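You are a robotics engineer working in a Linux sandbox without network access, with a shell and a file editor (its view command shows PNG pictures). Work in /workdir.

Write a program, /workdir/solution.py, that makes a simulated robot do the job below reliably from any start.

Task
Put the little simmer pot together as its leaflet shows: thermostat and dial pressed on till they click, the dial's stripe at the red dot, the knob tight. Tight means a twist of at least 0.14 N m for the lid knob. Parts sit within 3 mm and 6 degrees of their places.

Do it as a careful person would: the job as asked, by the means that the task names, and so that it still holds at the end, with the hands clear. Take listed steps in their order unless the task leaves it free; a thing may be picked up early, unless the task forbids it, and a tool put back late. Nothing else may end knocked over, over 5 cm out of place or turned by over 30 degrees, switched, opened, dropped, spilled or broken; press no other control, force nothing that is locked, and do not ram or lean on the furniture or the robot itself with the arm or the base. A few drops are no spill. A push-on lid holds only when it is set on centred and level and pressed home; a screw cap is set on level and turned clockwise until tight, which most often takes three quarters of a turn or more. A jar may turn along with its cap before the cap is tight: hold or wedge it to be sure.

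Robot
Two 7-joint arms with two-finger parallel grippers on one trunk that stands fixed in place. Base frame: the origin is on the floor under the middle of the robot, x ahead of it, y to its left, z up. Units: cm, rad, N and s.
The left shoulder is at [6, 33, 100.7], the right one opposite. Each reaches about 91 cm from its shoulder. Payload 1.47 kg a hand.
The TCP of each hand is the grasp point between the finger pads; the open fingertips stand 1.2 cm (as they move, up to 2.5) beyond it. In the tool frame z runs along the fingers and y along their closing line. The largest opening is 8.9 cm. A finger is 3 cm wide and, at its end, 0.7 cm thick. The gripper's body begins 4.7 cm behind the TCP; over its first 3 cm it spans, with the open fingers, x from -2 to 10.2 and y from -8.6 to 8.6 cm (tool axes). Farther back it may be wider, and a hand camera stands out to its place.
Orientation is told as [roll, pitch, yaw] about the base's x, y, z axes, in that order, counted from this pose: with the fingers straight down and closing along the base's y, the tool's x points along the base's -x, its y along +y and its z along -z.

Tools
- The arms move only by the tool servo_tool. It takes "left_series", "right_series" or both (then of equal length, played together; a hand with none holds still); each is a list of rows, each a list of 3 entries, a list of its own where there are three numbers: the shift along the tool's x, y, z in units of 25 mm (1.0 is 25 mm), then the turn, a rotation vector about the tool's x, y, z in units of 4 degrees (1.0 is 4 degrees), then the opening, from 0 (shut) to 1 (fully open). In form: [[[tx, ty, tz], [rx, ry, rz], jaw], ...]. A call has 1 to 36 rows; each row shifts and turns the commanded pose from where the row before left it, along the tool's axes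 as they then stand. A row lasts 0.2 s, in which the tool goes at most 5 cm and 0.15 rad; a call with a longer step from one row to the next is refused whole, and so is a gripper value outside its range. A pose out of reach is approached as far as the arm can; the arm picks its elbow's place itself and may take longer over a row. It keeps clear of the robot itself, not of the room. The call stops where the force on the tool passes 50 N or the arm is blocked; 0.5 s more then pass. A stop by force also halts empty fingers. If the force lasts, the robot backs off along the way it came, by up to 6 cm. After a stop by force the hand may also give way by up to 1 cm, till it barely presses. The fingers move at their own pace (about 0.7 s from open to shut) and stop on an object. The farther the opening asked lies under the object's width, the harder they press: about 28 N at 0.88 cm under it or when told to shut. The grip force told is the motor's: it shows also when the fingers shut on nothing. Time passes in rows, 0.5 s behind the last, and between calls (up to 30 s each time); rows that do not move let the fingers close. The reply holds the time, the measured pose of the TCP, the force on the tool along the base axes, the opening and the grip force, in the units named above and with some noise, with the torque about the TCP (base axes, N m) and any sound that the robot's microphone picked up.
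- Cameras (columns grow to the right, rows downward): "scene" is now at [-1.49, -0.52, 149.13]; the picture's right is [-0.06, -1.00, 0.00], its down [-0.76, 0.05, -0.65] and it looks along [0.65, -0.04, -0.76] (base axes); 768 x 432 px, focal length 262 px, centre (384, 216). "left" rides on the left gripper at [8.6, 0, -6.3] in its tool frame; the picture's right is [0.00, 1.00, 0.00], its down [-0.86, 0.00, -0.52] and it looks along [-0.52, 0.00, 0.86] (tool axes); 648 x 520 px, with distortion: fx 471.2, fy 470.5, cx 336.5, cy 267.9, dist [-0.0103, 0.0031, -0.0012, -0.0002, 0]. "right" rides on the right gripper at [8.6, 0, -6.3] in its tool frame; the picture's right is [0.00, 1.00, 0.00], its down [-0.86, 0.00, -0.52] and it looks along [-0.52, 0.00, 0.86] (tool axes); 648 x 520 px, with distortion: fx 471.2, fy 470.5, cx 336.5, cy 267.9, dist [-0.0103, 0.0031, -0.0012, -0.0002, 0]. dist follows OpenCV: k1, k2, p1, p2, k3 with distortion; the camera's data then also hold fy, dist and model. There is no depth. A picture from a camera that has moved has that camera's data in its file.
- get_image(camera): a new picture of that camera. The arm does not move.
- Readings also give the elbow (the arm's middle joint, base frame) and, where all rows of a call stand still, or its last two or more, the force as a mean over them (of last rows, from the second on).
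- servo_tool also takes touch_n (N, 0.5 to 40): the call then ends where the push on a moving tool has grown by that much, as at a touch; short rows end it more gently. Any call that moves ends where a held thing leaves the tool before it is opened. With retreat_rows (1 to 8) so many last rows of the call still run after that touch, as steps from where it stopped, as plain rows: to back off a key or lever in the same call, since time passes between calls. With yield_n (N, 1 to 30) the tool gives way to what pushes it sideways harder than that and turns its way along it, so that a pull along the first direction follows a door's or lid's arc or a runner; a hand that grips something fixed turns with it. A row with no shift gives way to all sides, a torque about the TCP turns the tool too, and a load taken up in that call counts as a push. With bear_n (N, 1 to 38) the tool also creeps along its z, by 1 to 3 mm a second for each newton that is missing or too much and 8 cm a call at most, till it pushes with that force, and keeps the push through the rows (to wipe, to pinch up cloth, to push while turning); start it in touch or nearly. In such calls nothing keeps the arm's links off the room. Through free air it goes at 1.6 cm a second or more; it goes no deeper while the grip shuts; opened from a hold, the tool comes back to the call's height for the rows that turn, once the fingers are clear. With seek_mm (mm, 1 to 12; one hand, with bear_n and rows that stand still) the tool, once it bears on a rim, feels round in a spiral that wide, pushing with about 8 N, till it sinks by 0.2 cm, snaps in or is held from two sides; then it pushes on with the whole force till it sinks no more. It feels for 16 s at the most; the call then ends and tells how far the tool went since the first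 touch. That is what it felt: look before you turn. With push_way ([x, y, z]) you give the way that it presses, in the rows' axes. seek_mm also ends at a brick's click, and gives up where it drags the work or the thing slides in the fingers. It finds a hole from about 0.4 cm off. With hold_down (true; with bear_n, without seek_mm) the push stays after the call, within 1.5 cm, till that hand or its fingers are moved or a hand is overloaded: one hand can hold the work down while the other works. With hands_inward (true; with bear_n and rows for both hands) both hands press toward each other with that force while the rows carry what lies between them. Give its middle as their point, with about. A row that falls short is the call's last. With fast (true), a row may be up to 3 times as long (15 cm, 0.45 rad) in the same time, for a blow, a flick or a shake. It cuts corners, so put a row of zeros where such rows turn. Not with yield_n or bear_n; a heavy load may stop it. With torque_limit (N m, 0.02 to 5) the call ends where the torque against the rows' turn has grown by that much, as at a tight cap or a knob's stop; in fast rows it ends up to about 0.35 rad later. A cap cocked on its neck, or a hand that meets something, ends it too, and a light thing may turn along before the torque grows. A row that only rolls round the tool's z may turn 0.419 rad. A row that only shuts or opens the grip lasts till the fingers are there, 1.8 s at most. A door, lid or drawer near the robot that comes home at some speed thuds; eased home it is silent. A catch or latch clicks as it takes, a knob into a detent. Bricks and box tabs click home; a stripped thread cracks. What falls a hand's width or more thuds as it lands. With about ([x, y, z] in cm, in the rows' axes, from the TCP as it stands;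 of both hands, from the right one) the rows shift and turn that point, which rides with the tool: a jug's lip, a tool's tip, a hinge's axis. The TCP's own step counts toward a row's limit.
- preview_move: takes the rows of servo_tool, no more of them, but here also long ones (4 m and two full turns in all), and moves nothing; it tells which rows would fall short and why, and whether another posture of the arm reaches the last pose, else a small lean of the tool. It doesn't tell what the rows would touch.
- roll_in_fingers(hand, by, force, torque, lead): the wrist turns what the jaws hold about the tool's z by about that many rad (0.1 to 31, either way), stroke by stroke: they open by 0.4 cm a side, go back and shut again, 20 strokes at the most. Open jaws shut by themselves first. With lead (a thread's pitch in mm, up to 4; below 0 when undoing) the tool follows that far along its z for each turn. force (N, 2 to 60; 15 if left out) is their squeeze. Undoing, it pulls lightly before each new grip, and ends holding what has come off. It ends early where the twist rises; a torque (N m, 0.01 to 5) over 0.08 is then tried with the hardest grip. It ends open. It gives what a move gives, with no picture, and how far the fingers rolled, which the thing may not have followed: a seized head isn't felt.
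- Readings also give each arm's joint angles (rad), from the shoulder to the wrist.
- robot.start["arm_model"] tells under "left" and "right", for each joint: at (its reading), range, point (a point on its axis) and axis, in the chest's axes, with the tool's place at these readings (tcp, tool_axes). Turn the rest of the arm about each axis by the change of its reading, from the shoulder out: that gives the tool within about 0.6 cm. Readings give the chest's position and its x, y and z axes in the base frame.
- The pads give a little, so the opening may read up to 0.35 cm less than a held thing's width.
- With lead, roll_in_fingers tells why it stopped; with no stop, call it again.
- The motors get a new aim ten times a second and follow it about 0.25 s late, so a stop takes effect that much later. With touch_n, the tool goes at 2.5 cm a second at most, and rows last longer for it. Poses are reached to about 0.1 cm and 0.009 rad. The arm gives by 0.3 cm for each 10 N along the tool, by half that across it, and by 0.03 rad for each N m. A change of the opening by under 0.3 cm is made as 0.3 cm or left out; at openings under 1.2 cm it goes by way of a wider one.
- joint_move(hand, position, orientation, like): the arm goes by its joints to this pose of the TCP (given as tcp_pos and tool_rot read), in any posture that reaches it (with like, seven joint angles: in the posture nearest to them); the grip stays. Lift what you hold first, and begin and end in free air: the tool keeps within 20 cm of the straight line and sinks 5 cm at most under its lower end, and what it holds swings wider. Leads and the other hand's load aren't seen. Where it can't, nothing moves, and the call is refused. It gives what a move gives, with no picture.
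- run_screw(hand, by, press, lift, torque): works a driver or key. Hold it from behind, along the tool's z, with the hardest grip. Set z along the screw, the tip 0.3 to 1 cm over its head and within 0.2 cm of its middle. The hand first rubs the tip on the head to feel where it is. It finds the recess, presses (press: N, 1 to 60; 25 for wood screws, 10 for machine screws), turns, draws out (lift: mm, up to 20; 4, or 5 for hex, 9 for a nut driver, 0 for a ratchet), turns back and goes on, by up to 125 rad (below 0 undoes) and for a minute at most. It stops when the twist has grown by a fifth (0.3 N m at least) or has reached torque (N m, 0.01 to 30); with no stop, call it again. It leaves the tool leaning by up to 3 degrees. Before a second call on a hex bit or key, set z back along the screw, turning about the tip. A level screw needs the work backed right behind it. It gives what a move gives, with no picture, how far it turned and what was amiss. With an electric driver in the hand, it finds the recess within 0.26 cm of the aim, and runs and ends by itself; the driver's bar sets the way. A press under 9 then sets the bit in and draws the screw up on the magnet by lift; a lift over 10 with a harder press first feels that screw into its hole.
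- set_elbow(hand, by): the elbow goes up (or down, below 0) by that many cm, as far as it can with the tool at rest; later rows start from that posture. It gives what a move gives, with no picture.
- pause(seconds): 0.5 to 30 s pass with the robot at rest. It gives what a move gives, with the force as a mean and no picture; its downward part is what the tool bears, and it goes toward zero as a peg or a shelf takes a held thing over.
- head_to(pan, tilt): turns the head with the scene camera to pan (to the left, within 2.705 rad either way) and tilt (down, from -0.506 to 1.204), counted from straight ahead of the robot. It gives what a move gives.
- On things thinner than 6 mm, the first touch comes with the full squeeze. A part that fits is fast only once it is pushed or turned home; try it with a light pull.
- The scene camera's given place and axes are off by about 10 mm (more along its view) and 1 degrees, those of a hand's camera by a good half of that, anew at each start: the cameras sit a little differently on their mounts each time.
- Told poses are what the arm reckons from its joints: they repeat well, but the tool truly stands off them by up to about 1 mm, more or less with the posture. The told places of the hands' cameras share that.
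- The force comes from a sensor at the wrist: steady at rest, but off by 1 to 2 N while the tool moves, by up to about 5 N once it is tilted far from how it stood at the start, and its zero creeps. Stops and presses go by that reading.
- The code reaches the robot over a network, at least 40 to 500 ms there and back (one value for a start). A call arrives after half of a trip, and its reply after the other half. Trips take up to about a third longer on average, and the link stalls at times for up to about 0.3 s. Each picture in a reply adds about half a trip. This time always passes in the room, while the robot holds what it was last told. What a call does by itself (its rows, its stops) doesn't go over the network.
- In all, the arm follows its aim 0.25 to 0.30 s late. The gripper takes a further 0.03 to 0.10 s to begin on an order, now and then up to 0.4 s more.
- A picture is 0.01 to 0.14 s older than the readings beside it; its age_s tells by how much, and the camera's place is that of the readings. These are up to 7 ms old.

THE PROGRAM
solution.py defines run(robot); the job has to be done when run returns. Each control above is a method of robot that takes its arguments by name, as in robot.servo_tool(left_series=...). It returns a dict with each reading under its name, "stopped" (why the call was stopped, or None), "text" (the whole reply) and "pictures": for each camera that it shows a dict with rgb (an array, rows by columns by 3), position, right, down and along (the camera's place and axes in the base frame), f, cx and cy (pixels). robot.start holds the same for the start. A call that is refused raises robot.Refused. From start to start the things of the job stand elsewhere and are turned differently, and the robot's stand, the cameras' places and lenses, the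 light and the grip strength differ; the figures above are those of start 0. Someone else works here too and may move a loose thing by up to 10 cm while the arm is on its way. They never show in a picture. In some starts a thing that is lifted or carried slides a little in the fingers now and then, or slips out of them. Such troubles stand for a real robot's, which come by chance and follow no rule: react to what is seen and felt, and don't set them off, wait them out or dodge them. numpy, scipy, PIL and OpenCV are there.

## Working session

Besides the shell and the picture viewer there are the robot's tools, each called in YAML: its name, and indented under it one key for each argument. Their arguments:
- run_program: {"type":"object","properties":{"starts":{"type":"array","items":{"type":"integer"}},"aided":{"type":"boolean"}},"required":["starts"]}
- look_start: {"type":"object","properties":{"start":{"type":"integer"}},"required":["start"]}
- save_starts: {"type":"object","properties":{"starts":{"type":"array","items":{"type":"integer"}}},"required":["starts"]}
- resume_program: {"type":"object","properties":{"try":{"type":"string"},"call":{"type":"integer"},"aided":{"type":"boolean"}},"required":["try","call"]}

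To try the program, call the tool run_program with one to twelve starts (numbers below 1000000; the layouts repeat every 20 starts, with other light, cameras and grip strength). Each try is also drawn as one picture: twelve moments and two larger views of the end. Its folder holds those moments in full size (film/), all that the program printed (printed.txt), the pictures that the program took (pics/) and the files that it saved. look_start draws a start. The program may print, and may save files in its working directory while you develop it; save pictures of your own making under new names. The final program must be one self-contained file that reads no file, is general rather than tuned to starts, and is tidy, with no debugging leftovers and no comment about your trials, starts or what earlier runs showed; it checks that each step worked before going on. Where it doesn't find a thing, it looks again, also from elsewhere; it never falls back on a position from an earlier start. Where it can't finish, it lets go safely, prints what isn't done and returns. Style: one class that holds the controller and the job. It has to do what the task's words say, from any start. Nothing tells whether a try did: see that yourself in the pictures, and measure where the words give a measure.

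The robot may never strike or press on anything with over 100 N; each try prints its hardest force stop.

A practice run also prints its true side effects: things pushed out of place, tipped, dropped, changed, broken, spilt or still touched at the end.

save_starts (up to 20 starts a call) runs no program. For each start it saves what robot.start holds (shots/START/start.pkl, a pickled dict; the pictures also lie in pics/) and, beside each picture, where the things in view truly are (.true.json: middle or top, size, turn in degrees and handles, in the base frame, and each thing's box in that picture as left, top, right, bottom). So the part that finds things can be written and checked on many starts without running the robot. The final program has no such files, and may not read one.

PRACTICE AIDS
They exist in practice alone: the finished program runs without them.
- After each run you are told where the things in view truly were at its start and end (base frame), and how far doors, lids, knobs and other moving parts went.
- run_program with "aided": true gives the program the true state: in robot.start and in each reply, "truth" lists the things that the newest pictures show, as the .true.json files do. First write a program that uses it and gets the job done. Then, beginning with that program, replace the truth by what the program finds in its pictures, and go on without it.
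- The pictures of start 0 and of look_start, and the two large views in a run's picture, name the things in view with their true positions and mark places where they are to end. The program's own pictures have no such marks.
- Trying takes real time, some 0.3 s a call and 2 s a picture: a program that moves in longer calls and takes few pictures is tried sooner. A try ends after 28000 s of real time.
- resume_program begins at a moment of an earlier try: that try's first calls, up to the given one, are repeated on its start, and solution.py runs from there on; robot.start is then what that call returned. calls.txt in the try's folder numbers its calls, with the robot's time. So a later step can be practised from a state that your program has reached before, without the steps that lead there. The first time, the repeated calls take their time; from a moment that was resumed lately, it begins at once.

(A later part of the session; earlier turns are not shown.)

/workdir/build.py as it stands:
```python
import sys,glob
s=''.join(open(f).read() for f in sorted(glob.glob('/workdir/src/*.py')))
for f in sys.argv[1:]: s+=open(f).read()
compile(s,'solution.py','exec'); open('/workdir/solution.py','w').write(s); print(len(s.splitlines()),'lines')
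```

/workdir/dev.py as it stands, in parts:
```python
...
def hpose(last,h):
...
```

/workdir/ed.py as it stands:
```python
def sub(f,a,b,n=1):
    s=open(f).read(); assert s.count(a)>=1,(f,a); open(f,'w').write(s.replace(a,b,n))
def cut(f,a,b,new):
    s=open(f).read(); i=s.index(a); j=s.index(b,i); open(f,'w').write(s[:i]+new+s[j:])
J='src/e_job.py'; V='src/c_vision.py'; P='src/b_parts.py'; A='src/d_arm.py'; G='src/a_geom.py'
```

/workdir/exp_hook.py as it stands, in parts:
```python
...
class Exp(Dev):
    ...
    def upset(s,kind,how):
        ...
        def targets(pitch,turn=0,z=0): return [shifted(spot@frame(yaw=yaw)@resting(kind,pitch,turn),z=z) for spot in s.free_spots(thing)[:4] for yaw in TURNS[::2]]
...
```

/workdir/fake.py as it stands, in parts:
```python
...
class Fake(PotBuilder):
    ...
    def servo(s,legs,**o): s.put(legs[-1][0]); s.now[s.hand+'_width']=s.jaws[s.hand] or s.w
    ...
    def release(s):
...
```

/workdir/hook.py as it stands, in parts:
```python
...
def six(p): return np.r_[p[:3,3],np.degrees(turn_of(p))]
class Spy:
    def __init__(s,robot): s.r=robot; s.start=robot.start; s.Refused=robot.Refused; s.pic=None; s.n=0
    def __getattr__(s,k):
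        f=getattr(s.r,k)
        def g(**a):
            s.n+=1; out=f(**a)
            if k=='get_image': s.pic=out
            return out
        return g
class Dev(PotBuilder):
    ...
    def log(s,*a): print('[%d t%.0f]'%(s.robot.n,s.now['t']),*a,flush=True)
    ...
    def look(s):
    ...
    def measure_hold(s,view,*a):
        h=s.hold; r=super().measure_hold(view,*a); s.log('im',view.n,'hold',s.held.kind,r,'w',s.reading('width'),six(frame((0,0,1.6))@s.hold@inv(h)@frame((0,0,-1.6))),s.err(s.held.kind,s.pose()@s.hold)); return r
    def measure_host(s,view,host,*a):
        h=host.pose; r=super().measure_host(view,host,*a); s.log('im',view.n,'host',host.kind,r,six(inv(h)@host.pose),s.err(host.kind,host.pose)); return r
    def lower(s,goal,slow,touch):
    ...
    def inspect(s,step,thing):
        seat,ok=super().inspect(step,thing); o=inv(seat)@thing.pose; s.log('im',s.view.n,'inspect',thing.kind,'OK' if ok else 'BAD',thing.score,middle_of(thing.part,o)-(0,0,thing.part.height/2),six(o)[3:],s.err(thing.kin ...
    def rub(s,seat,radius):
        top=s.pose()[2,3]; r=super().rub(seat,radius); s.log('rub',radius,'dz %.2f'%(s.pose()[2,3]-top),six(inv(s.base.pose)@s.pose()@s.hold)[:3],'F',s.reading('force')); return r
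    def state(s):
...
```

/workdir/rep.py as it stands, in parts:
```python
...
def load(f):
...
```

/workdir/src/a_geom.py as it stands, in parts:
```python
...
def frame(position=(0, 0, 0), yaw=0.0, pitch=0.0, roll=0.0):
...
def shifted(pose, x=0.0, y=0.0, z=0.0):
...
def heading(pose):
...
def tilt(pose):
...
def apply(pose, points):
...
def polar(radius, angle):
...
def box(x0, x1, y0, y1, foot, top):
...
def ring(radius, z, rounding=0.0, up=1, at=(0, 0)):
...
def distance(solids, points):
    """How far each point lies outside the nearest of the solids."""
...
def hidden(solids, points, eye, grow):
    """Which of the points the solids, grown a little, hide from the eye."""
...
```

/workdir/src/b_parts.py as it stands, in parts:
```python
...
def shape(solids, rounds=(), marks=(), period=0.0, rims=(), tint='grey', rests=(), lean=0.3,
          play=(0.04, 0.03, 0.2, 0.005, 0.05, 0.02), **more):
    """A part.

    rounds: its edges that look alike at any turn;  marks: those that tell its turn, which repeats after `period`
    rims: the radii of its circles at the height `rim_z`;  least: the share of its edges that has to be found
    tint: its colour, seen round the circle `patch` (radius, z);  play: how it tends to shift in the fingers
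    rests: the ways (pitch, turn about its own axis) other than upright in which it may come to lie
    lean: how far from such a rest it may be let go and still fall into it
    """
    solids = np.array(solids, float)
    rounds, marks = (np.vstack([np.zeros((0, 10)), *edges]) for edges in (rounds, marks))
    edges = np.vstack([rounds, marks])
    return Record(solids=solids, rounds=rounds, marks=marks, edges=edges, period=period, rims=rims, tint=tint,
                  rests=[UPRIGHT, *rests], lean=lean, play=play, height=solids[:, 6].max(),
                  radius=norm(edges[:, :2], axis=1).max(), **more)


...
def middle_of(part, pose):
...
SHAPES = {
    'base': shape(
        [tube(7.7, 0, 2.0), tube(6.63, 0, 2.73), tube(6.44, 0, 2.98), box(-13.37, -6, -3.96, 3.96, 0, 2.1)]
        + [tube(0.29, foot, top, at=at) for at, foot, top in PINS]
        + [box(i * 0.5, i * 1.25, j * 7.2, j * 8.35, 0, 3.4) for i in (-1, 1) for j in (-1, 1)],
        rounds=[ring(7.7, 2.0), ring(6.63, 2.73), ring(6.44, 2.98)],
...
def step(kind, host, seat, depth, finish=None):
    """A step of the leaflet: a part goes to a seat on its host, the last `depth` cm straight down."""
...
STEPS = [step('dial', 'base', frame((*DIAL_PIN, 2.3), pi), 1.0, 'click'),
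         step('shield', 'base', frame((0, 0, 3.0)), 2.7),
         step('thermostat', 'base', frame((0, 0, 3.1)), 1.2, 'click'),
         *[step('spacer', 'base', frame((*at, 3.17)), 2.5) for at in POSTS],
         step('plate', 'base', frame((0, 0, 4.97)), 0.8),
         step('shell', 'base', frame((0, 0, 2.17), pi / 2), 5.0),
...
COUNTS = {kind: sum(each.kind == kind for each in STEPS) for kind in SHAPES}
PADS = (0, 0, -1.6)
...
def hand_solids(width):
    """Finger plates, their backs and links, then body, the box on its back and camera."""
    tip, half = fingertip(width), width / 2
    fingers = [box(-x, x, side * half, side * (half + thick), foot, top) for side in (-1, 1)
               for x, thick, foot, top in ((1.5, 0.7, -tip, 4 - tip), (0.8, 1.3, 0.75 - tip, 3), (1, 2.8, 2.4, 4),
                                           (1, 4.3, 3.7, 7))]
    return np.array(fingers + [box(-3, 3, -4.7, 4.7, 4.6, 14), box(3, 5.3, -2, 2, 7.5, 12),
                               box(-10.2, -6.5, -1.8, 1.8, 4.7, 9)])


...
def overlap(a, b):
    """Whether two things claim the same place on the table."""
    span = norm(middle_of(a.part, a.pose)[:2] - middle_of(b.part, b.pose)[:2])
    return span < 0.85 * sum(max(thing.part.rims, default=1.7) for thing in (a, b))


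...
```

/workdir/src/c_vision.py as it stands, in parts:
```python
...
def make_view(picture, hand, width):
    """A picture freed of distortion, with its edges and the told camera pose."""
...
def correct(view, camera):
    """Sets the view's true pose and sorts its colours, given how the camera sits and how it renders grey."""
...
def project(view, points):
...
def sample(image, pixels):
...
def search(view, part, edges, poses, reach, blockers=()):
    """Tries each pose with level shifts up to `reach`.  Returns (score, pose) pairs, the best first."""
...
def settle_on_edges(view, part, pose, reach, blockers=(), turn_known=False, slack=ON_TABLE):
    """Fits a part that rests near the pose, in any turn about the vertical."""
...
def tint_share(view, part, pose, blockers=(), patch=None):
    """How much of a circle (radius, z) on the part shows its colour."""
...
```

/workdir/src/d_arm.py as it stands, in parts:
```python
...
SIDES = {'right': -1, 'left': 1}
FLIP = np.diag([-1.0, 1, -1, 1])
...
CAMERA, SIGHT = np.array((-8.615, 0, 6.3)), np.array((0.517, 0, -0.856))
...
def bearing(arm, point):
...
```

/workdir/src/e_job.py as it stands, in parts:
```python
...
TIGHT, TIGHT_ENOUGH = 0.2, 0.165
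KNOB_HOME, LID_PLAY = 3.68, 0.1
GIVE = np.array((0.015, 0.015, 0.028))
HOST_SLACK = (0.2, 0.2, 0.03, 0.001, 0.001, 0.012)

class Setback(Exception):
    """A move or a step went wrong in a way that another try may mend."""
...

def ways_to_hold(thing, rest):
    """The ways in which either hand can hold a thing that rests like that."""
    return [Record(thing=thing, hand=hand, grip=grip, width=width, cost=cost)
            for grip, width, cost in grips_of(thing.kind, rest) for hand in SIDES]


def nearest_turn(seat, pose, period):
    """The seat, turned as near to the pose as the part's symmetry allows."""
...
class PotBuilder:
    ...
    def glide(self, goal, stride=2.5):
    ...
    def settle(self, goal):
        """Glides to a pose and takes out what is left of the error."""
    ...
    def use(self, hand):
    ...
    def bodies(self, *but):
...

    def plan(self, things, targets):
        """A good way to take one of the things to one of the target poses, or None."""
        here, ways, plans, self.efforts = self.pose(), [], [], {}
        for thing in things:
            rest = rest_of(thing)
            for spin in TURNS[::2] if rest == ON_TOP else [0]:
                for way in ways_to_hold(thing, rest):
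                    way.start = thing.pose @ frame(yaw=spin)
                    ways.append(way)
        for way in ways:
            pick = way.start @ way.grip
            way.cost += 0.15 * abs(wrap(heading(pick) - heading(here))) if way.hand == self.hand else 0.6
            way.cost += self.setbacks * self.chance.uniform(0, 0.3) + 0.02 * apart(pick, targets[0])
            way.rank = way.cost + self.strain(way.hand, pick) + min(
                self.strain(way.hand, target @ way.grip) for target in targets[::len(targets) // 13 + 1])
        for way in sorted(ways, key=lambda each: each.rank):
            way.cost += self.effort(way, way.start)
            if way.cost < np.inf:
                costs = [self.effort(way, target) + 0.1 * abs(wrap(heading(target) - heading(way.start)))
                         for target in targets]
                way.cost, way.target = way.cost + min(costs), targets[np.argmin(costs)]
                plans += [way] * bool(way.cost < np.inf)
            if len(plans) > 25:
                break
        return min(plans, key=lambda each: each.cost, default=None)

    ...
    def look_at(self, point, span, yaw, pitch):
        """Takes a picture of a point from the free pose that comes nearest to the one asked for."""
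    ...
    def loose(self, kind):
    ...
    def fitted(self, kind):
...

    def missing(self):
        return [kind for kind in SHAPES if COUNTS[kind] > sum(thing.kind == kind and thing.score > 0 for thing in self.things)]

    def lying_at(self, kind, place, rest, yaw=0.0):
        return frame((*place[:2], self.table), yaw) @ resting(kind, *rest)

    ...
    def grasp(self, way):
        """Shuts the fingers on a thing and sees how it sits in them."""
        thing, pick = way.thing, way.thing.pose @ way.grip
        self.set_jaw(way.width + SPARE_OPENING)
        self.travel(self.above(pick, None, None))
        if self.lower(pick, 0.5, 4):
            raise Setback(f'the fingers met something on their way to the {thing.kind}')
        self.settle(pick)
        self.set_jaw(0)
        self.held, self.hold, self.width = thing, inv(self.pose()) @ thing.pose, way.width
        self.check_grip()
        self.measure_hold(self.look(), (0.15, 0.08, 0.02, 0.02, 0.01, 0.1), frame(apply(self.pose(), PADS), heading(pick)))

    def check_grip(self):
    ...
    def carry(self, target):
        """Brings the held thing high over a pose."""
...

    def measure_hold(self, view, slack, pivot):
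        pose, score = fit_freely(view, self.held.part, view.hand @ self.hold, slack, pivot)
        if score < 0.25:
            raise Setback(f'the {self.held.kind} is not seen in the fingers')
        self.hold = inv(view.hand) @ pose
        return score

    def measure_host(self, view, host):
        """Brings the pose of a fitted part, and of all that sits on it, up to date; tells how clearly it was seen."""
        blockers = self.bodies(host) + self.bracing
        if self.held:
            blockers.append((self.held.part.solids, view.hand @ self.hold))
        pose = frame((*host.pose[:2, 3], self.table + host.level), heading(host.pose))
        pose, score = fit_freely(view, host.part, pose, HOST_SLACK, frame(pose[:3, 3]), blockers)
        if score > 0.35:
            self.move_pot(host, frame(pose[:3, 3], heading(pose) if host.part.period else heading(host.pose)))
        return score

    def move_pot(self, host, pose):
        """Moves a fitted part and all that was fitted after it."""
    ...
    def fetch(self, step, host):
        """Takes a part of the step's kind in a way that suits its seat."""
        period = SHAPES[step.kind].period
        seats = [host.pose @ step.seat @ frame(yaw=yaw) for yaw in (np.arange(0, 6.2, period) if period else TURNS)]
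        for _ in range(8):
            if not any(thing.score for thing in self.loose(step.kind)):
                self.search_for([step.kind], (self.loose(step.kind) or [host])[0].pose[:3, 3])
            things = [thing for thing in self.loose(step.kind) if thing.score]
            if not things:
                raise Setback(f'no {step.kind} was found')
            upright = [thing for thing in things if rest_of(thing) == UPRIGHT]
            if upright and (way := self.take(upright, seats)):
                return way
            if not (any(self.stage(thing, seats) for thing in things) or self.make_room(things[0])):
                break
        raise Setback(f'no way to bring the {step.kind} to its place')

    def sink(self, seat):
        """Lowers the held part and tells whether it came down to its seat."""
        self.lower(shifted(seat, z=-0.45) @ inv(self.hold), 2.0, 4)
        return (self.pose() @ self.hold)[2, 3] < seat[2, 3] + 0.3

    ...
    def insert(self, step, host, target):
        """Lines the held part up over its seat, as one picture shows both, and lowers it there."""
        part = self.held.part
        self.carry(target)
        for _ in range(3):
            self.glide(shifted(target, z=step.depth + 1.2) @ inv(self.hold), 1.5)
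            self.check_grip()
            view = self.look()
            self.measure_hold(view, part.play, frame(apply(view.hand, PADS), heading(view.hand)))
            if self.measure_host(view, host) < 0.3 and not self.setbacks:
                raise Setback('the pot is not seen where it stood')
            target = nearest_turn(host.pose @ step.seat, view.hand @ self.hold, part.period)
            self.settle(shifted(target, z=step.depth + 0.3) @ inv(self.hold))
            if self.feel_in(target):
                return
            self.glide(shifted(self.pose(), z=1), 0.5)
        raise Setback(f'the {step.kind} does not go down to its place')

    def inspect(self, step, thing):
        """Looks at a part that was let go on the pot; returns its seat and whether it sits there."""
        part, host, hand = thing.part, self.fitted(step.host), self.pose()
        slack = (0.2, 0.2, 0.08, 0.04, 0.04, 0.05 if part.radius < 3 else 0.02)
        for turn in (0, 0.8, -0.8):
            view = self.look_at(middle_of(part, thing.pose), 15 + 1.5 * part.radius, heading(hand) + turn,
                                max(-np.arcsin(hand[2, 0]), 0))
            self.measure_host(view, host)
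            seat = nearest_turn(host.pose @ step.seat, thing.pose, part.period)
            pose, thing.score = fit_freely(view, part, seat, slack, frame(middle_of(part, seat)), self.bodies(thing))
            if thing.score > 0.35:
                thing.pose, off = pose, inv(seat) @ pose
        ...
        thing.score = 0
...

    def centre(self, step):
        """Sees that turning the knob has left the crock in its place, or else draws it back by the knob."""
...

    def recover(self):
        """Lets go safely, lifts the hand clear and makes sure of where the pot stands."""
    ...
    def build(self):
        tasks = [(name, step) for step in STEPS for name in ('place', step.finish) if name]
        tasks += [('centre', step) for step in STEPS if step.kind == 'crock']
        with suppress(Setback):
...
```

```bash
cd /workdir && ls runs | tail -42 | tr '\n' ' '; echo; python3 - <<'E'
import glob,re,collections
low=collections.defaultdict(list)
for f in sorted(glob.glob('runs/01[3-8]_*/printed.txt')):
    L=open(f).read().splitlines()
    for i,l in enumerate(L):
        m=re.search(r'im (\d+) host (\w+) ([\d.]+)',l)
        if m and i and ' hold ' in L[i-1]:
            k=re.search(r'hold (\w+)',L[i-1]).group(1)
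            low[k].append((round(float(m.group(3)),2),f.split('/')[1]))
for k,v in low.items(): print(k,len(v),sorted(v)[:5])
E
cat t19.py; cat dev.py
```

```text
008_start12 009_start20 009_start28 009_start31 009_start33 009_start35 009_start36 010_start7 011_start7 012_start7 013_start7 014_start14 014_start2 014_start8 015_start13 015_start8 016_start13 016_start17 016_start3 016_start8 017_start40 017_start41 017_start44 017_start45 017_start46 017_start49 017_start50 017_start51 017_start52 017_start55 017_start56 017_start59 018_start41 018_start45 018_start51 018_start62 018_start64 018_start66 018_start67 018_start69 018_start72 018_start74 
dial 53 [(0.4, '014_start8'), (0.4, '014_start8'), (0.41, '014_start8'), (0.41, '014_start8'), (0.42, '014_start8')]
shield 28 [(0.58, '015_start8'), (0.6, '016_start8'), (0.64, '017_start45'), (0.65, '017_start45'), (0.66, '017_start45')]
thermostat 31 [(0.59, '014_start2'), (0.61, '014_start2'), (0.61, '016_start3'), (0.61, '018_start41'), (0.63, '014_start2')]
spacer 36 [(0.56, '014_start2'), (0.67, '015_start8'), (0.7, '014_start14'), (0.71, '018_start41'), (0.72, '018_start41')]
plate 14 [(0.71, '016_start17'), (0.74, '018_start45'), (0.76, '015_start8'), (0.76, '016_start3'), (0.79, '015_start13')]
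shell 14 [(0.76, '016_start3'), (0.77, '015_start13'), (0.79, '014_start2'), (0.79, '015_start8'), (0.79, '016_start13')]
handle 26 [(0.07, '018_start45'), (0.1, '018_start45'), (0.44, '015_start8'), (0.5, '017_start46'), (0.51, '016_start8')]
crock 11 [(0.6, '018_start41'), (0.65, '016_start17'), (0.67, '015_start8'), (0.69, '016_start13'), (0.7, '015_start13')]
lid 11 [(0.54, '014_start14'), (0.56, '017_start59'), (0.58, '015_start8'), (0.61, '018_start41'), (0.62, '016_start13')]
knob 19 [(0.0, '018_start41'), (0.0, '018_start41'), (0.0, '018_start41'), (0.0, '018_start41'), (0.0, '018_start41')]
from dev import *
S=[]
for d in sorted(glob.glob('runs/01[4-8]_*')):
    F=sorted(glob.glob(d+'/im*.pkl'))
    if len(F)<13: continue
    try: cams=[pickle.load(open(f,'rb')) for f in F[12:14]][-1]
    except Exception: continue
    if len(F)<14: continue
    first=None; n=0
    for f in F:
        r=pickle.load(open(f,'rb')); T=[t for t in r['truth'] or [] if 'therm' in t['name']]
        if not T or T[0]['tilt']!=90: continue
        T=T[0]; first=first or T
        if T['centre']!=first['centre'] or T['yaw']!=first['yaw']: break
        h,p=list(r['pictures'].items())[0]; H=hpose(r['last'],h); v=correct(make_view(p,H,r['last'][h+'_width']),cams['cameras'][h])
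        P=frame((*T['centre'][:2],cams['table']),np.radians(T['yaw']))@resting('thermostat',*ON_SIDE); part=SHAPES['thermostat']
        bl=[(SHAPES[k].solids,Q) for k,Q,s,fi,he in cams['things'] if k!='thermostat']
        dist=norm(v.pose[:3,3]-P[:3,3])
        if dist<14 or sight_share(v,part,P,bl)<0.85: continue
        c=project(v,middle_of(part,P)).astype(int); 
        S.append((f,P,dist,cams['cameras'][h],bl))
pickle.dump(S,open('therm.pkl','wb')); print(len(S),sum(s[2]<26 for s in S))
ims=[]
for f,P,dist,cam,bl in [s for s in S if s[2]<26][:24]+[s for s in S if s[2]>=26][::5][:24]:
    r=pickle.load(open(f,'rb')); h,p=list(r['pictures'].items())[0]; v=correct(make_view(p,np.eye(4),8),cam); c=project(v,middle_of(SHAPES['thermostat'],P)); R=int(2.3*470/dist)
    im=cv2.getRectSubPix(v.rgb[...,::-1].copy(),(2*R,2*R),tuple(map(float,c))); ims.append(cv2.resize(im,(150,150)))
while len(ims)%8: ims.append(0*ims[0])
cv2.imwrite('v/a.png',np.vstack([np.hstack(ims[i:i+8]) for i in range(0,len(ims),8)]))
import glob,pickle,os,time,sys
exec(''.join(open('/workdir/src/'+f).read() for f in ('a_geom.py','b_parts.py','c_vision.py','d_arm.py')))
from mont import mont
np.set_printoptions(precision=2,suppress=True,linewidth=200)
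def hpose(last,h):
    r,p,y=last[h+'_tool_rot']; return frame(last[h+'_tcp_pos'],y,p,r)
def loadv(f,mount=None):
    r=pickle.load(open(f,'rb')); h,p=list(r['pictures'].items())[0]; v=correct(make_view(p,np.eye(4),8.8),Record(mount=np.eye(4),offset=(0,0,0),cast=(0,0))); v.hand=h; v.truth=r.get('truth'); v.file=f
    if 'last' in r: v.H=hpose(r['last'],h); v.w=r['last'][h+'_width']
    else:
        C=frame((-8.62,0,6.27)); C[:3,:3]=np.array([[0,1,0],[0.856,0,0.517],[0.517,0,-0.856]]).T; v.H=v.told@inv(C); v.w=8.87
    pass; v.blockers=[(hand_solids(v.w)[:8],v.H)]
    if mount is not None: v.pose=v.told@mount[h]
    return v
def draw(v,items,scale=2,crop=None,g=0.65):
    im=cv2.resize((255*(np.clip(v.rgb[...,::-1],0,255)/255)**g).astype('u1'),None,fx=scale,fy=scale,interpolation=cv2.INTER_CUBIC); A=[]
    for k,pose,*b in items:
        part=SHAPES[k]; P,n=contour(v,part,part.edges,pose,*b)
        if not len(P): continue
        px=project(v,apply(pose,P)); o,c=match(v,px,n,2); A.append(px)
        for p,oo,cc in zip(px,o,c): cv2.circle(im,tuple(np.round((p+0.5)*scale-0.5).astype(int)),1,(0,255,0) if abs(oo)<0.8 and cc>0.4 else (0,255,255) if cc>0.4 else (0,0,255),-1)
    if crop and A:
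        A=np.vstack(A); lo=np.maximum(A.min(0)-12,0)*scale; hi=(A.max(0)+12)*scale; im=im[int(lo[1]):int(hi[1]),int(lo[0]):int(hi[0])]
        s=crop/max(im.shape); im=cv2.resize(im,None,fx=s,fy=s,interpolation=cv2.INTER_AREA)
    return im
def tpose(t):
    n=t['name'].split()[-1]; c=t['centre']; a=np.radians(t['yaw'])
    if n=='base': return n,frame((c[0]-2.9*np.sin(a),c[1]+2.9*np.cos(a),74),a+pi/2)
    if t['tilt']>45: return n,frame((c[0],c[1],74),a)@frame((-1.3,0,1),pitch=pi/2)
    return n,frame((c[0],c[1],74),a+{'dial':-pi/2,'shield':pi/2,'plate':pi/2}.get(n,0))
def loadd(f):
    r=pickle.load(open(f,'rb')); h,p=list(r['pictures'].items())[0]; H=hpose(r['last'],h); w=r['last'][h+'_width']
    c=r['cameras'][h]; c=Record(mount=c[0],cast=c[1],offset=(0,0,0)) if isinstance(c,tuple) else c; v=correct(make_view(p,H,w),c); v.side,v.H,v.w,v.r,v.truth,v.file=h,H,w,r,r['truth'],f
    v.held=[(k,H@r['hold']) for k,P,s,fit_,held in r['things'] if held]; v.things=[(k,P) for k,P,s,fit_,held in r['things'] if not held]; return v
def imf(d,n): return glob.glob(f'runs/{d}*/im{n:03d}_*.pkl')[0]
def overlay(v,scale=1):
    A=v.held+v.things; return draw(v,[(k,P,[(SHAPES[a].solids,b) for a,b in A if b is not P]) for k,P in A],scale)
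```

```bash
cd /workdir && cp -r src src_018 && cat > /tmp/e1.py <<'E'
from ed import *
# A
sub(P,"box(-10.2, -6.5, -1.8, 1.8, 4.7, 9)])","box(-10.2, -3, -1.8, 1.8, 4.7, 9)])")
sub(J,"    def plan(self, things, targets):",'''    def screened(self, way):
        """How much of a thing the others hide from the camera of the hand that takes it."""
        eye, points = apply(way.start @ way.grip, CAMERA), apply(way.start, way.thing.part.edges[::5, :3])
        return np.any([hidden(solids, apply(inv(pose), points), apply(inv(pose), eye), 0)
                       for solids, pose in self.bodies(way.thing)], 0).mean()

    def plan(self, things, targets):''')
sub(J,"way.cost, way.target = way.cost + min(costs), targets[np.argmin(costs)]","way.cost, way.target = way.cost + min(costs) + 4 * self.screened(way), targets[np.argmin(costs)]")
# B
sub(P,"play=(0.04, 0.03, 0.2, 0.005, 0.05, 0.02)","play=(0.04, 0.03, 0.2, 0.001, 0.001, 0.02)")
sub(J,"self.measure_hold(self.look(), (0.15, 0.08, 0.02, 0.02, 0.01, 0.1), frame(apply(self.pose(), PADS), heading(pick)))",
 "self.measure_hold(self.look(), GRASP_SLACK)")
sub(J,"HOST_SLACK = ","GRASP_SLACK = (0.15, 0.08, 0.02, 0.001, 0.001, 0.1)\nHOST_SLACK = ")
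sub(J,"""    def measure_hold(self, view, slack, pivot):
        pose, score""","""    def measure_hold(self, view, slack):
        pivot = frame(apply(view.hand, PADS), heading(view.hand))
        pose, score""")
sub(J,"""        self.hold = inv(view.hand) @ pose
        return score
""","""        self.hold = inv(view.hand) @ pose
""")
sub(J,"self.measure_hold(view, part.play, frame(apply(view.hand, PADS), heading(view.hand)))","self.measure_hold(view, part.play)")
# C
cut(J,"    def sink(self, seat):","    def inspect(self",'''    def height_over(self, seat):
        return (self.pose() @ self.hold - seat)[2, 3]

    def sink(self, seat):
        self.lower(shifted(seat, z=-0.45) @ inv(self.hold), 2.0, 4)

    def rub(self, seat, radius, angles):
        """Rubs the held part lightly along a small circle, twisting it to and fro."""
        level = shifted(seat, z=self.height_over(seat))
        poses = [shifted(level, *polar(radius, angle)) @ frame(yaw=radius / 8 * np.sin(3 * angle)) for angle in angles]
        self.servo([(pose @ inv(self.hold), 0.2) for pose in poses], bear_n=2.5,
                   push_way=apply(FLIP, -self.pose()[2, :3]).tolist())

    def feel_in(self, seat):
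        """Brings the held part down to its seat, feeling for the way where it comes to rest too high."""
        self.sink(seat)
        rested = self.height_over(seat)
        for radius, half in product((0.05, 0.1, 0.16, 0.22), (0, pi)):
            if self.height_over(seat) < 0.3:
                break
            self.rub(seat, radius, half + np.linspace(0, pi, int(radius * 30) + 6))
            if self.height_over(seat) < rested - 0.25:
                found = self.pose() @ self.hold
                self.sink(frame((*found[:2, 3], seat[2, 3]), heading(found)))
                rested = self.height_over(seat)

    def insert(self, step, host, target):
        """Lines the held part up over its seat, as one picture shows both, and lowers it there.
        A small part that is half way in is not drawn out again, as it might lift its host."""
        part = self.held.part
        self.carry(target)
        for _ in range(3):
            self.glide(shifted(target, z=step.depth + 1.2) @ inv(self.hold), 1.5)
            self.check_grip()
            view = self.look()
            self.measure_hold(view, part.play)
            if not self.measure_host(view, host):
                raise Setback(f'the {host.kind} is not seen where it stood')
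            target = nearest_turn(host.pose @ step.seat, view.hand @ self.hold, part.period)
            self.settle(shifted(target, z=step.depth + 0.3) @ inv(self.hold))
            self.feel_in(target)
            if self.height_over(target) < (step.depth / 2 if part.radius < 3 else 0.3):
                return
            self.glide(shifted(self.pose(), z=1), 0.5)
        raise Setback(f'the {step.kind} does not go down to its place')

''')
sub(J,'up to date; tells how clearly it was seen."""','up to date; tells whether it was seen."""')
sub(J,"""        if score > 0.35:
            self.move_pot(host, frame(pose[:3, 3], heading(pose) if host.part.period else heading(host.pose)))
        return score
""","""        if score > 0.33:
            self.move_pot(host, frame(pose[:3, 3], heading(pose) if host.part.period else heading(host.pose)))
        return score > 0.33
""")
# D
cut(J,"    def centre(self, step):","    def recover(self):",'''    def lid_offset(self):
        """How far the lid stands from the middle of the shell, as slanting views from two sides show it."""
        shell, lid, offsets = self.fitted('shell'), self.fitted('lid'), []
        point = middle_of(shell.part, shell.pose)
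        for turn in (0.8, -0.8, 1.6, -1.6):
            view = self.look_at(point, 31, bearing(self.arms[self.hand], point) + SIDES[self.hand] * turn, -0.15)
            if self.measure_host(view, shell) and self.measure_host(view, lid):
                offsets.append((lid.pose - shell.pose)[:2, 3])
            if len(offsets) == 2:
                return np.mean(offsets, 0)
        raise Setback('the lid and the shell are not seen')

    def centre(self, step):
        """Sees that turning the knob has left lid and crock in their place, or else draws them back by the knob."""
        lid, knob = self.fitted(step.kind), self.fitted('knob')
        for _ in range(4):
            offset = self.lid_offset()
            knob.pose = frame(apply(lid.pose, (0, 0, KNOB_HOME)))
            if norm(offset) < 0.17:
                return
            if way := self.plan([knob], [knob.pose]):
                self.use(way.hand)
                self.grasp(way)
                self.servo([(shifted(self.pose(), *-offset * (1 + LID_PLAY / norm(offset))), 0.1)], touch_n=15)
                self.release()
        raise Setback('the lid is not over the middle of the shell')

''')
sub(J,"KNOB_HOME, LID_PLAY = 3.68, 0.1","KNOB_HOME, LID_PLAY = 3.68, 0.15")
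sub(J,"for step in STEPS if step.kind == 'crock']","for step in STEPS if step.kind == 'lid']")
# F
cut(J,"    def missing(self):","    def lying_at(",'''    def missing(self):
        found = [thing.kind for thing in self.things if is_certain(thing)]
        return [kind for kind in SHAPES if COUNTS[kind] > found.count(kind)]

''')
sub(J,"def ways_to_hold(",'''def is_certain(thing):
    """Whether a thing was seen clearly enough; much else looks a little like a small grey part that lies upset."""
    return thing.score > (0.68 if thing.part.tint == 'grey' and tilt(thing.pose) > 1 else 0)


def ways_to_hold(''')
sub(J,"if not any(thing.score for thing in self.loose(step.kind)):","if not any(map(is_certain, self.loose(step.kind))):")
sub(P,'''    span = norm(middle_of(a.part, a.pose)[:2] - middle_of(b.part, b.pose)[:2])
    return span < 0.85 * sum(max(thing.part.rims, default=1.7) for thing in (a, b))
''','''    small, large = sorted((a, b), key=lambda thing: thing.part.radius)
    middle = middle_of(small.part, small.pose)
    span = norm(middle[:2] - middle_of(large.part, large.pose)[:2])
    return (span < 0.85 * sum(max(thing.part.rims, default=1.7) for thing in (a, b))
            or distance(large.part.solids, apply(inv(large.pose), [middle]))[0] < 0.3)
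''')
sub('hook.py',"""        h=s.hold; r=super().measure_hold(view,*a); s.log('im',view.n,'hold',s.held.kind,r,""","""        h=s.hold; r=super().measure_hold(view,*a); s.log('im',view.n,'hold',s.held.kind,LAST[0],""")
sub('hook.py',"s.log('im',view.n,'host',host.kind,r,","s.log('im',view.n,'host',host.kind,LAST[0],")
sub('hook.py',"class Spy:","""LAST=[0]; _ff=fit_freely
def fit_freely(*a,**k):
    r=_ff(*a,**k); LAST[0]=r[1]; return r
class Spy:""")
sub('hook.py',"""    def rub(s,seat,radius):
        top=s.pose()[2,3]; r=super().rub(seat,radius);""","""    def lid_offset(s):
        r=super().lid_offset(); s.log('lid offset',r); return r
    def rub(s,seat,radius,angles):
        top=s.pose()[2,3]; r=super().rub(seat,radius,angles);""")
E
PYTHONPATH=. python3 /tmp/e1.py && python3 build.py hook.py && python3 undef.py; cat fake.py
```

```text
1763 lines
undefined set()
unused {'extra', 'click', 'screw', '_', '__init__', '__getattr__', 'centre'}
self? set()
import sys,json,glob,pickle,time
exec(''.join(open(f).read() for f in sorted(glob.glob('/workdir/src/*.py')))+open('/workdir/hook.py').read())
class FakeRobot:
    class Refused(Exception): pass
    def __init__(s,start): s.start=start
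class Fake(PotBuilder):
    def setup(s,i,jit=None):
        T={}
        for f in glob.glob(f'shots/{i}/pics/*.true.json'):
            for t in json.load(open(f))['things']: T[t['name'],tuple(t['centre'])]=t
        s.truth=[thing_at(*tpose(t),0.7) for t in T.values() if t['name'].split()[-1] in SHAPES]
        s.B=[t for t in s.truth if t.kind=='base'][0]; L=[t for t in T.values() if 'leaf' in t['name']]; x,y=s.B.pose[:2,3]
        s.L=frame((L[0]['centre'][0]-9.3,L[0]['centre'][1],74),np.radians(L[0]['yaw']+90)) if L else frame((x+17,y,74))
        s.A=np.array((x-23,x+35,min(y-49.5,min(t.pose[1,3] for t in s.truth)-5.8),max(y+49.5,max(t.pose[1,3] for t in s.truth)+5.8))); s.notes=[]; s.now=dict(s.now); s.vias=0
    def put(s,pose,q=None):
        h=s.hand; q=posture(s.arms[h],pose) if q is None else q
        if q is None: s.notes.append('servo-out'); q=s.reading('joint angles')
        s.now.update({h+'_tcp_pos':pose[:3,3],h+'_tool_rot':Rotation.from_matrix(pose[:3,:3]).as_euler('xyz'),h+'_joint angles':q})
    def call(s,control,**a):
        if control=='joint_move': s.put(frame(a['position'],*a['orientation'][::-1]),np.array(a['like'])); s.vias+=1
        s.now[s.hand+'_width']=s.jaws[s.hand] or s.w
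    def servo(s,legs,**o): s.put(legs[-1][0]); s.now[s.hand+'_width']=s.jaws[s.hand] or s.w
    def look(s): return Record(hand=s.pose())
    def observe(s,*a): pass
    def measure_hold(s,*a): return 1
    def inspect(s,step,thing): return thing.pose,True
    def press(s,f): pass
    def find_pot(s): pass
    def click(s,t): s.sounds=['snap']; super().click(t)
    def turn_knob(s,knob,stroke,hold): s.travel(shifted(stroke[0],z=5)); s.put(shifted(stroke[-2],z=4))
    def feel_in(s,seat): s.put(seat@inv(s.hold)); return True
    def centre(s,*a): pass
    def plan_screwing(s,*a):
        t0=time.time(); p=super().plan_screwing(*a); s.notes.append('SCREW holder %s yaw %.2f tilt %.2f q %s; n%d tilt %.2f %.1fs'%(p[0],heading(p[1]),tilt(p[1]),posture(s.arms[p[0]],p[1]),len(p[3]),tilt(p[3][0]),time.time()-t0)); return p
    def measure_host(s,v,h): return 1
    def plan(s,*a,**k):
        p=super().plan(*a,**k)
        if p: s.w=p.width; s.last=p
        return p
    def travel(s,g):
        n=s.vias; super().travel(g)
        if s.vias-n>1: s.notes.append('via')
    def lower(s,goal,slow,touch): s.put(goal); return slow==2.0
    def release(s):
        p=s.last; s.notes.append('%s:%s%.2f%s c%.1f'%(s.held.kind[:5],s.hand[0],tilt(p.thing.pose@p.grip),'>%.2f'%tilt(p.target@p.grip) if tilt(p.thing.pose)>1 else '',p.cost)); super().release()
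    def survey(s):
        s.use('right'); s.travel(frame((52,-2,112),-pi/2,0.45))
        s.base=s.B; s.B.fitted=True; s.things=[s.B]; x,y,_=s.B.pose[:3,3]
        s.area, s.leaflet = np.array((x - 25, x + 35, y - 47.5, y + 47.5)), frame((x + 10, y, s.table))
        for hand,side in SIDES.items():
            s.use(hand); point=apply(s.B.pose,(-1,0,3)); az=bearing(s.arms[hand],point)
            W=[(point,span,az+side*turn,pitch) for turn,pitch,span in [(0.6, 0, 27), (2.2, 0.1, 30), (3.6, 0.5, 24), (5.4, 0, 24)]]+[(np.array((x-3,y+side*aside,74)),47,side*pi/2,pitch) for aside,pitch in ((10,.4),(37,.2))]
            for k,w in enumerate(W):
                s.look_at(*w); d=inv(aimed_at(*w))@s.pose()
                if norm(d[:3,3])>5 or norm(turn_of(d))>0.35: s.notes.append('look%s%d(%.0f,%.1f)'%(hand[0],k,norm(d[:3,3]),norm(turn_of(d))))
        s.things=s.truth; s.area=s.A; s.leaflet=s.L
for i in map(int,sys.argv[1:]):
    t0=time.time(); b=Fake(FakeRobot(pickle.load(open(f'shots/{i}/start.pkl','rb')))); b.setup(i)
    try: b.build()
    except Setback as e: print('SETBACK',e)
    print(i,'%.0fs'%(time.time()-t0),' | '.join(b.notes),flush=True)
```

```bash
cd /workdir && (python3 fake.py 0 1 2 3 4 5 6 > /tmp/f1.txt 2>&1; python3 fake.py 7 8 9 10 11 12 13 > /tmp/f2.txt 2>&1; python3 fake.py 14 15 16 17 18 19 > /tmp/f3.txt 2>&1) &
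cd /workdir && cat > t20.py <<'E'
from dev import *
S=pickle.load(open('therm.pkl','rb')); part=SHAPES['thermostat']; rng=np.random.default_rng(0)
def feats(v,P,bl):
    eye=apply(inv(P),v.pose[:3,3]); out=[]
    for r,z in ((0.89,2.4),(0.99,0.2),(0.99,1.1)):
        e=ring(r,z); ok=((eye-e[:,:3])[:,:2]*e[:,6:8]).sum(1)>0.25*norm(eye); pts=apply(P,e[ok,:3])
        if len(pts)<3: out+= [np.nan]*3; continue
        px=project(v,pts)[None]; l=sample(v.rgb[...,1],px)[0]; wood=np.median(v.rgb[...,1][v.tints['wood']])
        out+=[l.max()/wood,l.mean()/wood,sample(v.tints['blue'],px).mean()]
    return out
R=[]
for f,P,dist,cam,bl in [s for s in S if s[2]<26]+[s for s in S if s[2]>=26][::3]:
    r=pickle.load(open(f,'rb')); h,p=list(r['pictures'].items())[0]; H=hpose(r['last'],h); v=correct(make_view(p,H,r['last'][h+'_width']),cam)
    M=frame(middle_of(part,P)); res=[]
    for flip in (0,pi):
        Q=M@frame(yaw=flip)@inv(M)@P
        Q,s=settle_on_edges(v,part,Q,1.0,bl,True); res.append((Q,s))
    G,s=settle_on_edges(v,part,shifted(P,*rng.normal(0,.3,2)),1.0,bl)
    print(f[5:24],'%2.0f'%dist,'ok ' if G[:3,2]@P[:3,2]>0.9 else 'BAD',*['| %.2f t%.2f %s'%(s,tint_share(v,part,Q,bl),np.array(feats(v,Q,bl))[[0,1,2,3,4,5]]) for Q,s in res])
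E
python3 t20.py | sed 's/0\./\./g; s/  */ /g'
```

```text
014_start14/im025_l 23 ok | .72 t1.00 [2.32 1.46 . .76 .6 .98] | .71 t1.00 [.8 .51 . .82 .62 .95]
014_start2/im020_le 25 ok | .77 t.55 [2.36 1.33 . 1.2 .54 .74] | .59 t.80 [1.01 .48 .71 2.4 1.34 . ]
014_start2/im022_le 22 ok | .72 t1.00 [1.86 1.28 . .76 .62 .94] | .39 t.00 [.76 .63 1. 1.91 1.25 . ]
016_start17/im020_l 25 ok | .77 t.69 [2.81 1.8 . 2.03 .88 .62] | .58 t.63 [1.24 .58 .64 2.81 1.8 . ]
016_start17/im022_l 21 BAD | .68 t1.00 [2.27 1.5 . .75 .58 .94] | .77 t1.00 [1. .65 . .84 .61 .89]
016_start3/im017_ri 25 BAD | .67 t.69 [3.4 1.93 . 1.38 .76 .8 ] | .45 t.76 [1.38 .78 .88 3.4 1.82 . ]
016_start3/im020_le 25 ok | .75 t.97 [2.98 1.7 . 1.28 .78 .87] | .66 t.98 [.3 .26 1. 1.23 .78 .76]
016_start3/im022_le 23 BAD | .74 t1.00 [2.23 1.43 . .84 .64 .94] | .66 t.00 [.83 .64 1. 2.23 1.38 . ]
017_start46/im022_l 26 ok | .71 t1.00 [1.84 1.22 . .81 .62 .96] | .54 t.02 [.82 .63 1. 1.85 1.17 . ]
017_start59/im022_l 22 ok | .80 t.88 [2.02 1.3 . 1.33 .67 .82] | .56 t.45 [1.31 1.19 . 1.28 .66 .84]
018_start41/im025_r 24 ok | .68 t1.00 [2.02 1.29 . .83 .63 .98] | .35 t.00 [.83 .64 1. 2.01 1.24 . ]
018_start45/im025_l 22 ok | .75 t.93 [2.61 1.71 . 1.48 .75 .81] | .67 t.84 [.31 .29 .93 1.62 .79 .74]
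018_start45/im026_l 22 ok | .76 t.94 [2.58 1.71 . 1.41 .74 .83] | .69 t.86 [.32 .29 .86 1.59 .79 .73]
018_start51/im017_r 23 ok | .76 t.92 [2.55 1.38 . 1.52 .65 .82] | .38 t.00 [1.16 .59 .66 2.17 1.05 . ]
018_start51/im020_l 22 BAD | .64 t.54 [2.45 1.42 . 1.21 .65 .74] | .56 t.87 [1.34 .8 . 1.07 .61 .75]
018_start51/im022_l 22 ok | .71 t.98 [2.42 1.63 . 1.53 .87 .92] | .48 t.40 [1.29 1.21 . 1.78 .91 .85]
018_start51/im024_l 23 ok | .70 t1.00 [2.66 1.74 . 1.49 .86 .88] | .50 t.40 [1.27 1.21 . 1.75 .91 .87]
018_start51/im026_l 23 ok | .71 t1.00 [2.53 1.71 . 1.5 .87 .86] | .51 t.40 [1.27 1.21 . 1.73 .92 .86]
018_start62/im021_r 24 ok | .68 t1.00 [1.81 1.23 . .79 .61 .85] | .49 t.47 [.95 .92 . .82 .6 .96]
018_start62/im022_l 21 ok | .76 t.76 [2.03 1.44 . 1.28 .69 .87] | .66 t1.00 [.37 .34 .2 1.2 .7 .89]
018_start67/im015_l 22 ok | .72 t.83 [2.4 1.57 . 1.44 .73 .82] | .64 t.87 [.32 .29 .67 1.45 .75 .77]
018_start72/im014_l 23 BAD | .71 t1.00 [2.19 1.47 . .75 .59 .91] | .74 t.99 [.94 .68 . .83 .62 .87]
018_start74/im072_l 23 ok | .71 t.94 [2.67 1.67 . 1.45 .74 .81] | .68 t.90 [.33 .28 .95 1.47 .77 .79]
014_start14/im001_r 49 ok | .59 t.70 [3.09 1.91 . 1.08 .77 .82] | .61 t.98 [1.08 .55 . 1.23 .84 .83]
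014_start14/im017_r 37 ok | .77 t.99 [2.86 1.69 . 1.41 .78 .78] | .60 t.80 [.39 .37 1. 1.41 .87 .56]
014_start2/im003_ri 34 ok | .80 t.93 [2.77 1.71 . 1.47 .8 .96] | .71 t1.00 [.41 .38 .71 1.34 .77 .93]
014_start2/im009_le 38 BAD | .83 t.54 [2.83 1.7 . 1.55 .72 .77] | .66 t.95 [.48 .35 . 1.45 .71 .78]
016_start17/im001_r 50 BAD | .74 t.62 [3.03 1.89 . 1.23 .79 .88] | .74 t1.00 [.65 .32 .02 1.34 .84 .77]
016_start17/im006_r 50 BAD | .73 t.72 [3.19 2. . 1.25 .78 .85] | .73 t1.00 [.55 .32 .2 1.47 .86 .81]
016_start17/im021_l 35 ok | .84 t.79 [3.09 2. . 2.02 .98 .62] | .63 t.67 [.39 .34 .96 1.99 1.04 .54]
016_start3/im003_ri 31 ok | .79 t1.00 [2.27 1.65 . .94 .69 .89] | .76 t1.00 [1.11 .71 . .91 .7 .9 ]
016_start3/im009_le 39 ok | .81 t.91 [3.13 1.86 . 1.59 .85 .71] | .70 t.88 [.38 .33 .93 1.61 .88 .63]
017_start45/im001_r 51 ok | .74 t.93 [3.27 2.14 . 1.71 1. .8 ] | .68 t.91 [.5 .36 .75 1.77 1.06 .75]
017_start45/im020_l 48 ok | .87 t.91 [2.65 1.72 . 1.55 .8 .72] | .71 t.83 [.33 .28 .88 1.58 .86 .53]
017_start45/im026_l 28 ok | .79 t.93 [2.62 1.56 . 1.5 .78 .69] | .64 t.74 [.31 .29 1. 1.41 .78 .62]
017_start45/im039_l 48 ok | .86 t.90 [2.66 1.73 . 1.56 .81 .7 ] | .72 t.84 [.35 .29 .9 1.61 .86 .54]
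017_start45/im049_l 27 ok | .77 t.92 [2.55 .97 . 1.48 .76 .67] | .54 t.64 [.5 .37 .92 2.56 1.02 . ]
017_start46/im001_r 47 ok | .69 t1.00 [2.23 1.46 . 1.04 .77 .81] | .54 t.47 [1.08 1.01 . 1.32 .94 .46]
017_start46/im005_r 35 ok | .75 t.81 [2.14 1.61 . 1.54 1.01 .48] | .37 t.09 [1.71 1.5 . 1.64 .98 .58]
017_start46/im009_l 42 ok | .78 t.84 [2.19 1.51 . 1.53 .92 .46] | .50 t.00 [1.57 .9 .61 2.4 1.6 . ]
017_start46/im021_l 37 ok | .75 t.83 [1.92 1.44 . 1.52 .92 .41] | .45 t.12 [1.58 1.41 . 1.54 .9 .59]
017_start51/im003_r 31 ok | .75 t1.00 [2.82 1.61 . 1.52 .8 .85] | .53 t.55 [1.38 1.29 . 1.26 .73 .9 ]
017_start51/im008_l 28 ok | .70 t.77 [2.45 1.48 . 1.04 .71 .88] | .61 t1.00 [.74 .57 .28 .99 .7 .9 ]
017_start51/im016_r 38 ok | .75 t1.00 [2.74 1.6 . 1.54 .8 .75] | .50 t.41 [1.33 1.14 . 1.8 .89 .48]
017_start51/im035_r 38 ok | .74 t1.00 [2.78 1.64 . 1.57 .8 .82] | .46 t.35 [1.42 1.08 . 2.07 1.01 .4 ]
017_start59/im001_r 51 ok | .76 t1.00 [2.68 1.63 . 1.29 .84 .83] | .52 t.55 [1.45 1.37 . 1.12 .8 .85]
018_start41/im001_r 47 ok | .72 t1.00 [2.36 1.48 . .98 .75 .89] | .50 t.46 [1.21 1.13 . 1.28 .96 .52]
018_start41/im008_l 29 ok | .77 t.95 [2.81 1.7 . 1.52 .82 .87] | .42 t.00 [1.51 .83 .93 3.09 1.75 . ]
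018_start41/im019_l 41 ok | .82 t.87 [2.64 1.65 . 1.78 .93 .67] | .50 t.00 [1.77 .93 .76 3.05 1.78 . ]
018_start45/im012_l 48 BAD | .64 t.84 [2.63 1.64 . 1.2 .75 .92] | .70 t1.00 [.67 .33 .35 1.27 .79 .73]
018_start45/im019_l 48 ok | .88 t.89 [2.65 1.71 . 1.55 .8 .63] | .70 t.83 [.37 .3 .93 1.59 .87 .49]
018_start51/im003_r 31 ok | .72 t1.00 [2.78 1.59 . 1.51 .8 .87] | .51 t.56 [1.36 1.29 . 1.28 .73 .93]
018_start51/im008_l 27 ok | .72 t.77 [2.45 1.47 . 1.04 .71 .9 ] | .63 t1.00 [.72 .58 .28 .99 .69 .85]
018_start51/im021_l 31 BAD | .33 t.37 [1.04 .83 . 1.2 .6 .47] | .37 t.64 [1.28 .89 .02 1.67 .65 .25]
018_start62/im005_r 33 ok | .76 t.50 [2.36 1.45 . 1.35 .64 .68] | .58 t.95 [.43 .36 . 1.17 .63 .71]
018_start62/im012_l 47 BAD | .59 t.62 [2.38 1.67 . 1.48 .8 .77] | .70 t1.00 [.71 .45 .1 1.49 .82 .79]
018_start64/im013_l 43 ok | .57 t.59 [2.46 1.44 . 1.34 .74 .37] | .64 t.00 [1.35 .75 .34 2.43 1.47 . ]
018_start64/im038_l 35 ok | .75 t.88 [2.23 1.51 . 1.44 .74 .72] | .61 t.00 [1.45 .76 .46 2.23 1.41 . ]
018_start64/im059_l 35 ok | .73 t.88 [2.33 1.54 . 1.46 .73 .71] | .61 t.00 [1.43 .74 .46 2.35 1.43 . ]
018_start64/im089_l 38 BAD | .55 t.64 [2.58 1.66 . 1.31 .72 .87] | .39 t.56 [.96 .57 .1 .76 .54 .47]
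018_start64/im098_l 40 ok | .77 t1.00 [2.54 1.61 . 1.12 .74 .87] | .62 t1.00 [.4 .37 .83 1.11 .77 .81]
018_start64/im115_l 40 ok | .54 t.57 [2.09 1.14 . 1.14 .6 .55] | .33 t.58 [1.19 1. . .97 .54 .5 ]
018_start64/im126_l 35 ok | .75 t.89 [2.39 1.54 . 1.43 .73 .75] | .67 t.00 [1.39 .75 .79 2.4 1.44 . ]
018_start64/im135_l 37 ok | .64 t.91 [2.25 1.53 . 1.46 .77 .78] | .60 t.97 [.83 .71 . 1.43 .79 .82]
018_start64/im146_l 38 BAD | .57 t.53 [2.49 1.64 . 1.27 .72 .84] | .62 t1.00 [.92 .48 . 1.28 .71 .87]
018_start64/im155_l 40 ok | .76 t.99 [2.55 1.59 . 1.14 .73 .89] | .64 t1.00 [.4 .37 .87 1.1 .76 .83]
018_start64/im172_l 40 ok | .46 t.47 [1.27 .98 . .88 .57 .47] | .30 t.38 [1.1 .77 .14 1.03 .75 .04]
018_start66/im001_r 48 ok | .67 t1.00 [2.73 1.65 . 1.1 .82 .68] | .49 t.18 [1.11 .98 . 2.01 1.27 .06]
018_start66/im006_r 49 ok | .78 t.99 [3.18 1.81 . 1.32 .9 .59] | .51 t.50 [1.34 1.3 . 1.26 .85 .77]
018_start66/im012_l 46 ok | .66 t1.00 [2.79 1.69 . 1.12 .77 .77] | .49 t.04 [1.12 .9 .28 2.73 1.45 . ]
018_start66/im019_l 39 ok | .72 t.99 [1.35 1.07 . .85 .55 .83] | .58 t.91 [.52 .48 1. .89 .56 .73]
018_start67/im001_r 49 ok | .64 t.74 [2.57 1.46 . .96 .68 .69] | .50 t.73 [.93 .67 . 1.07 .73 .64]
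018_start67/im006_r 49 BAD | .66 t.69 [2.83 1.78 . 1.1 .72 .88] | .69 t1.00 [.86 .48 . 1.23 .78 .86]
018_start67/im012_l 48 ok | .64 t1.00 [2.56 1.68 . 1.11 .79 .82] | .57 t1.00 [1.12 .7 . 1.15 .79 .78]
018_start69/im012_l 51 ok | .81 t.97 [2.77 1.65 . 1.59 .92 .64] | .46 t.00 [1.56 .92 .71 3.05 1.71 . ]
018_start72/im003_r 31 ok | .81 t.76 [2.84 1.89 . 1.43 .82 .93] | .70 t.95 [.47 .34 .09 1.57 .87 .84]
018_start74/im001_r 50 BAD | .61 t.84 [3.03 1.86 . .99 .74 .82] | .64 t1.00 [.98 .51 . 1.1 .79 .84]
018_start74/im047_l 42 ok | .77 t.93 [3.01 1.87 . 1.58 .86 .78] | .70 t.89 [.52 .37 .84 1.64 .93 .69]
```

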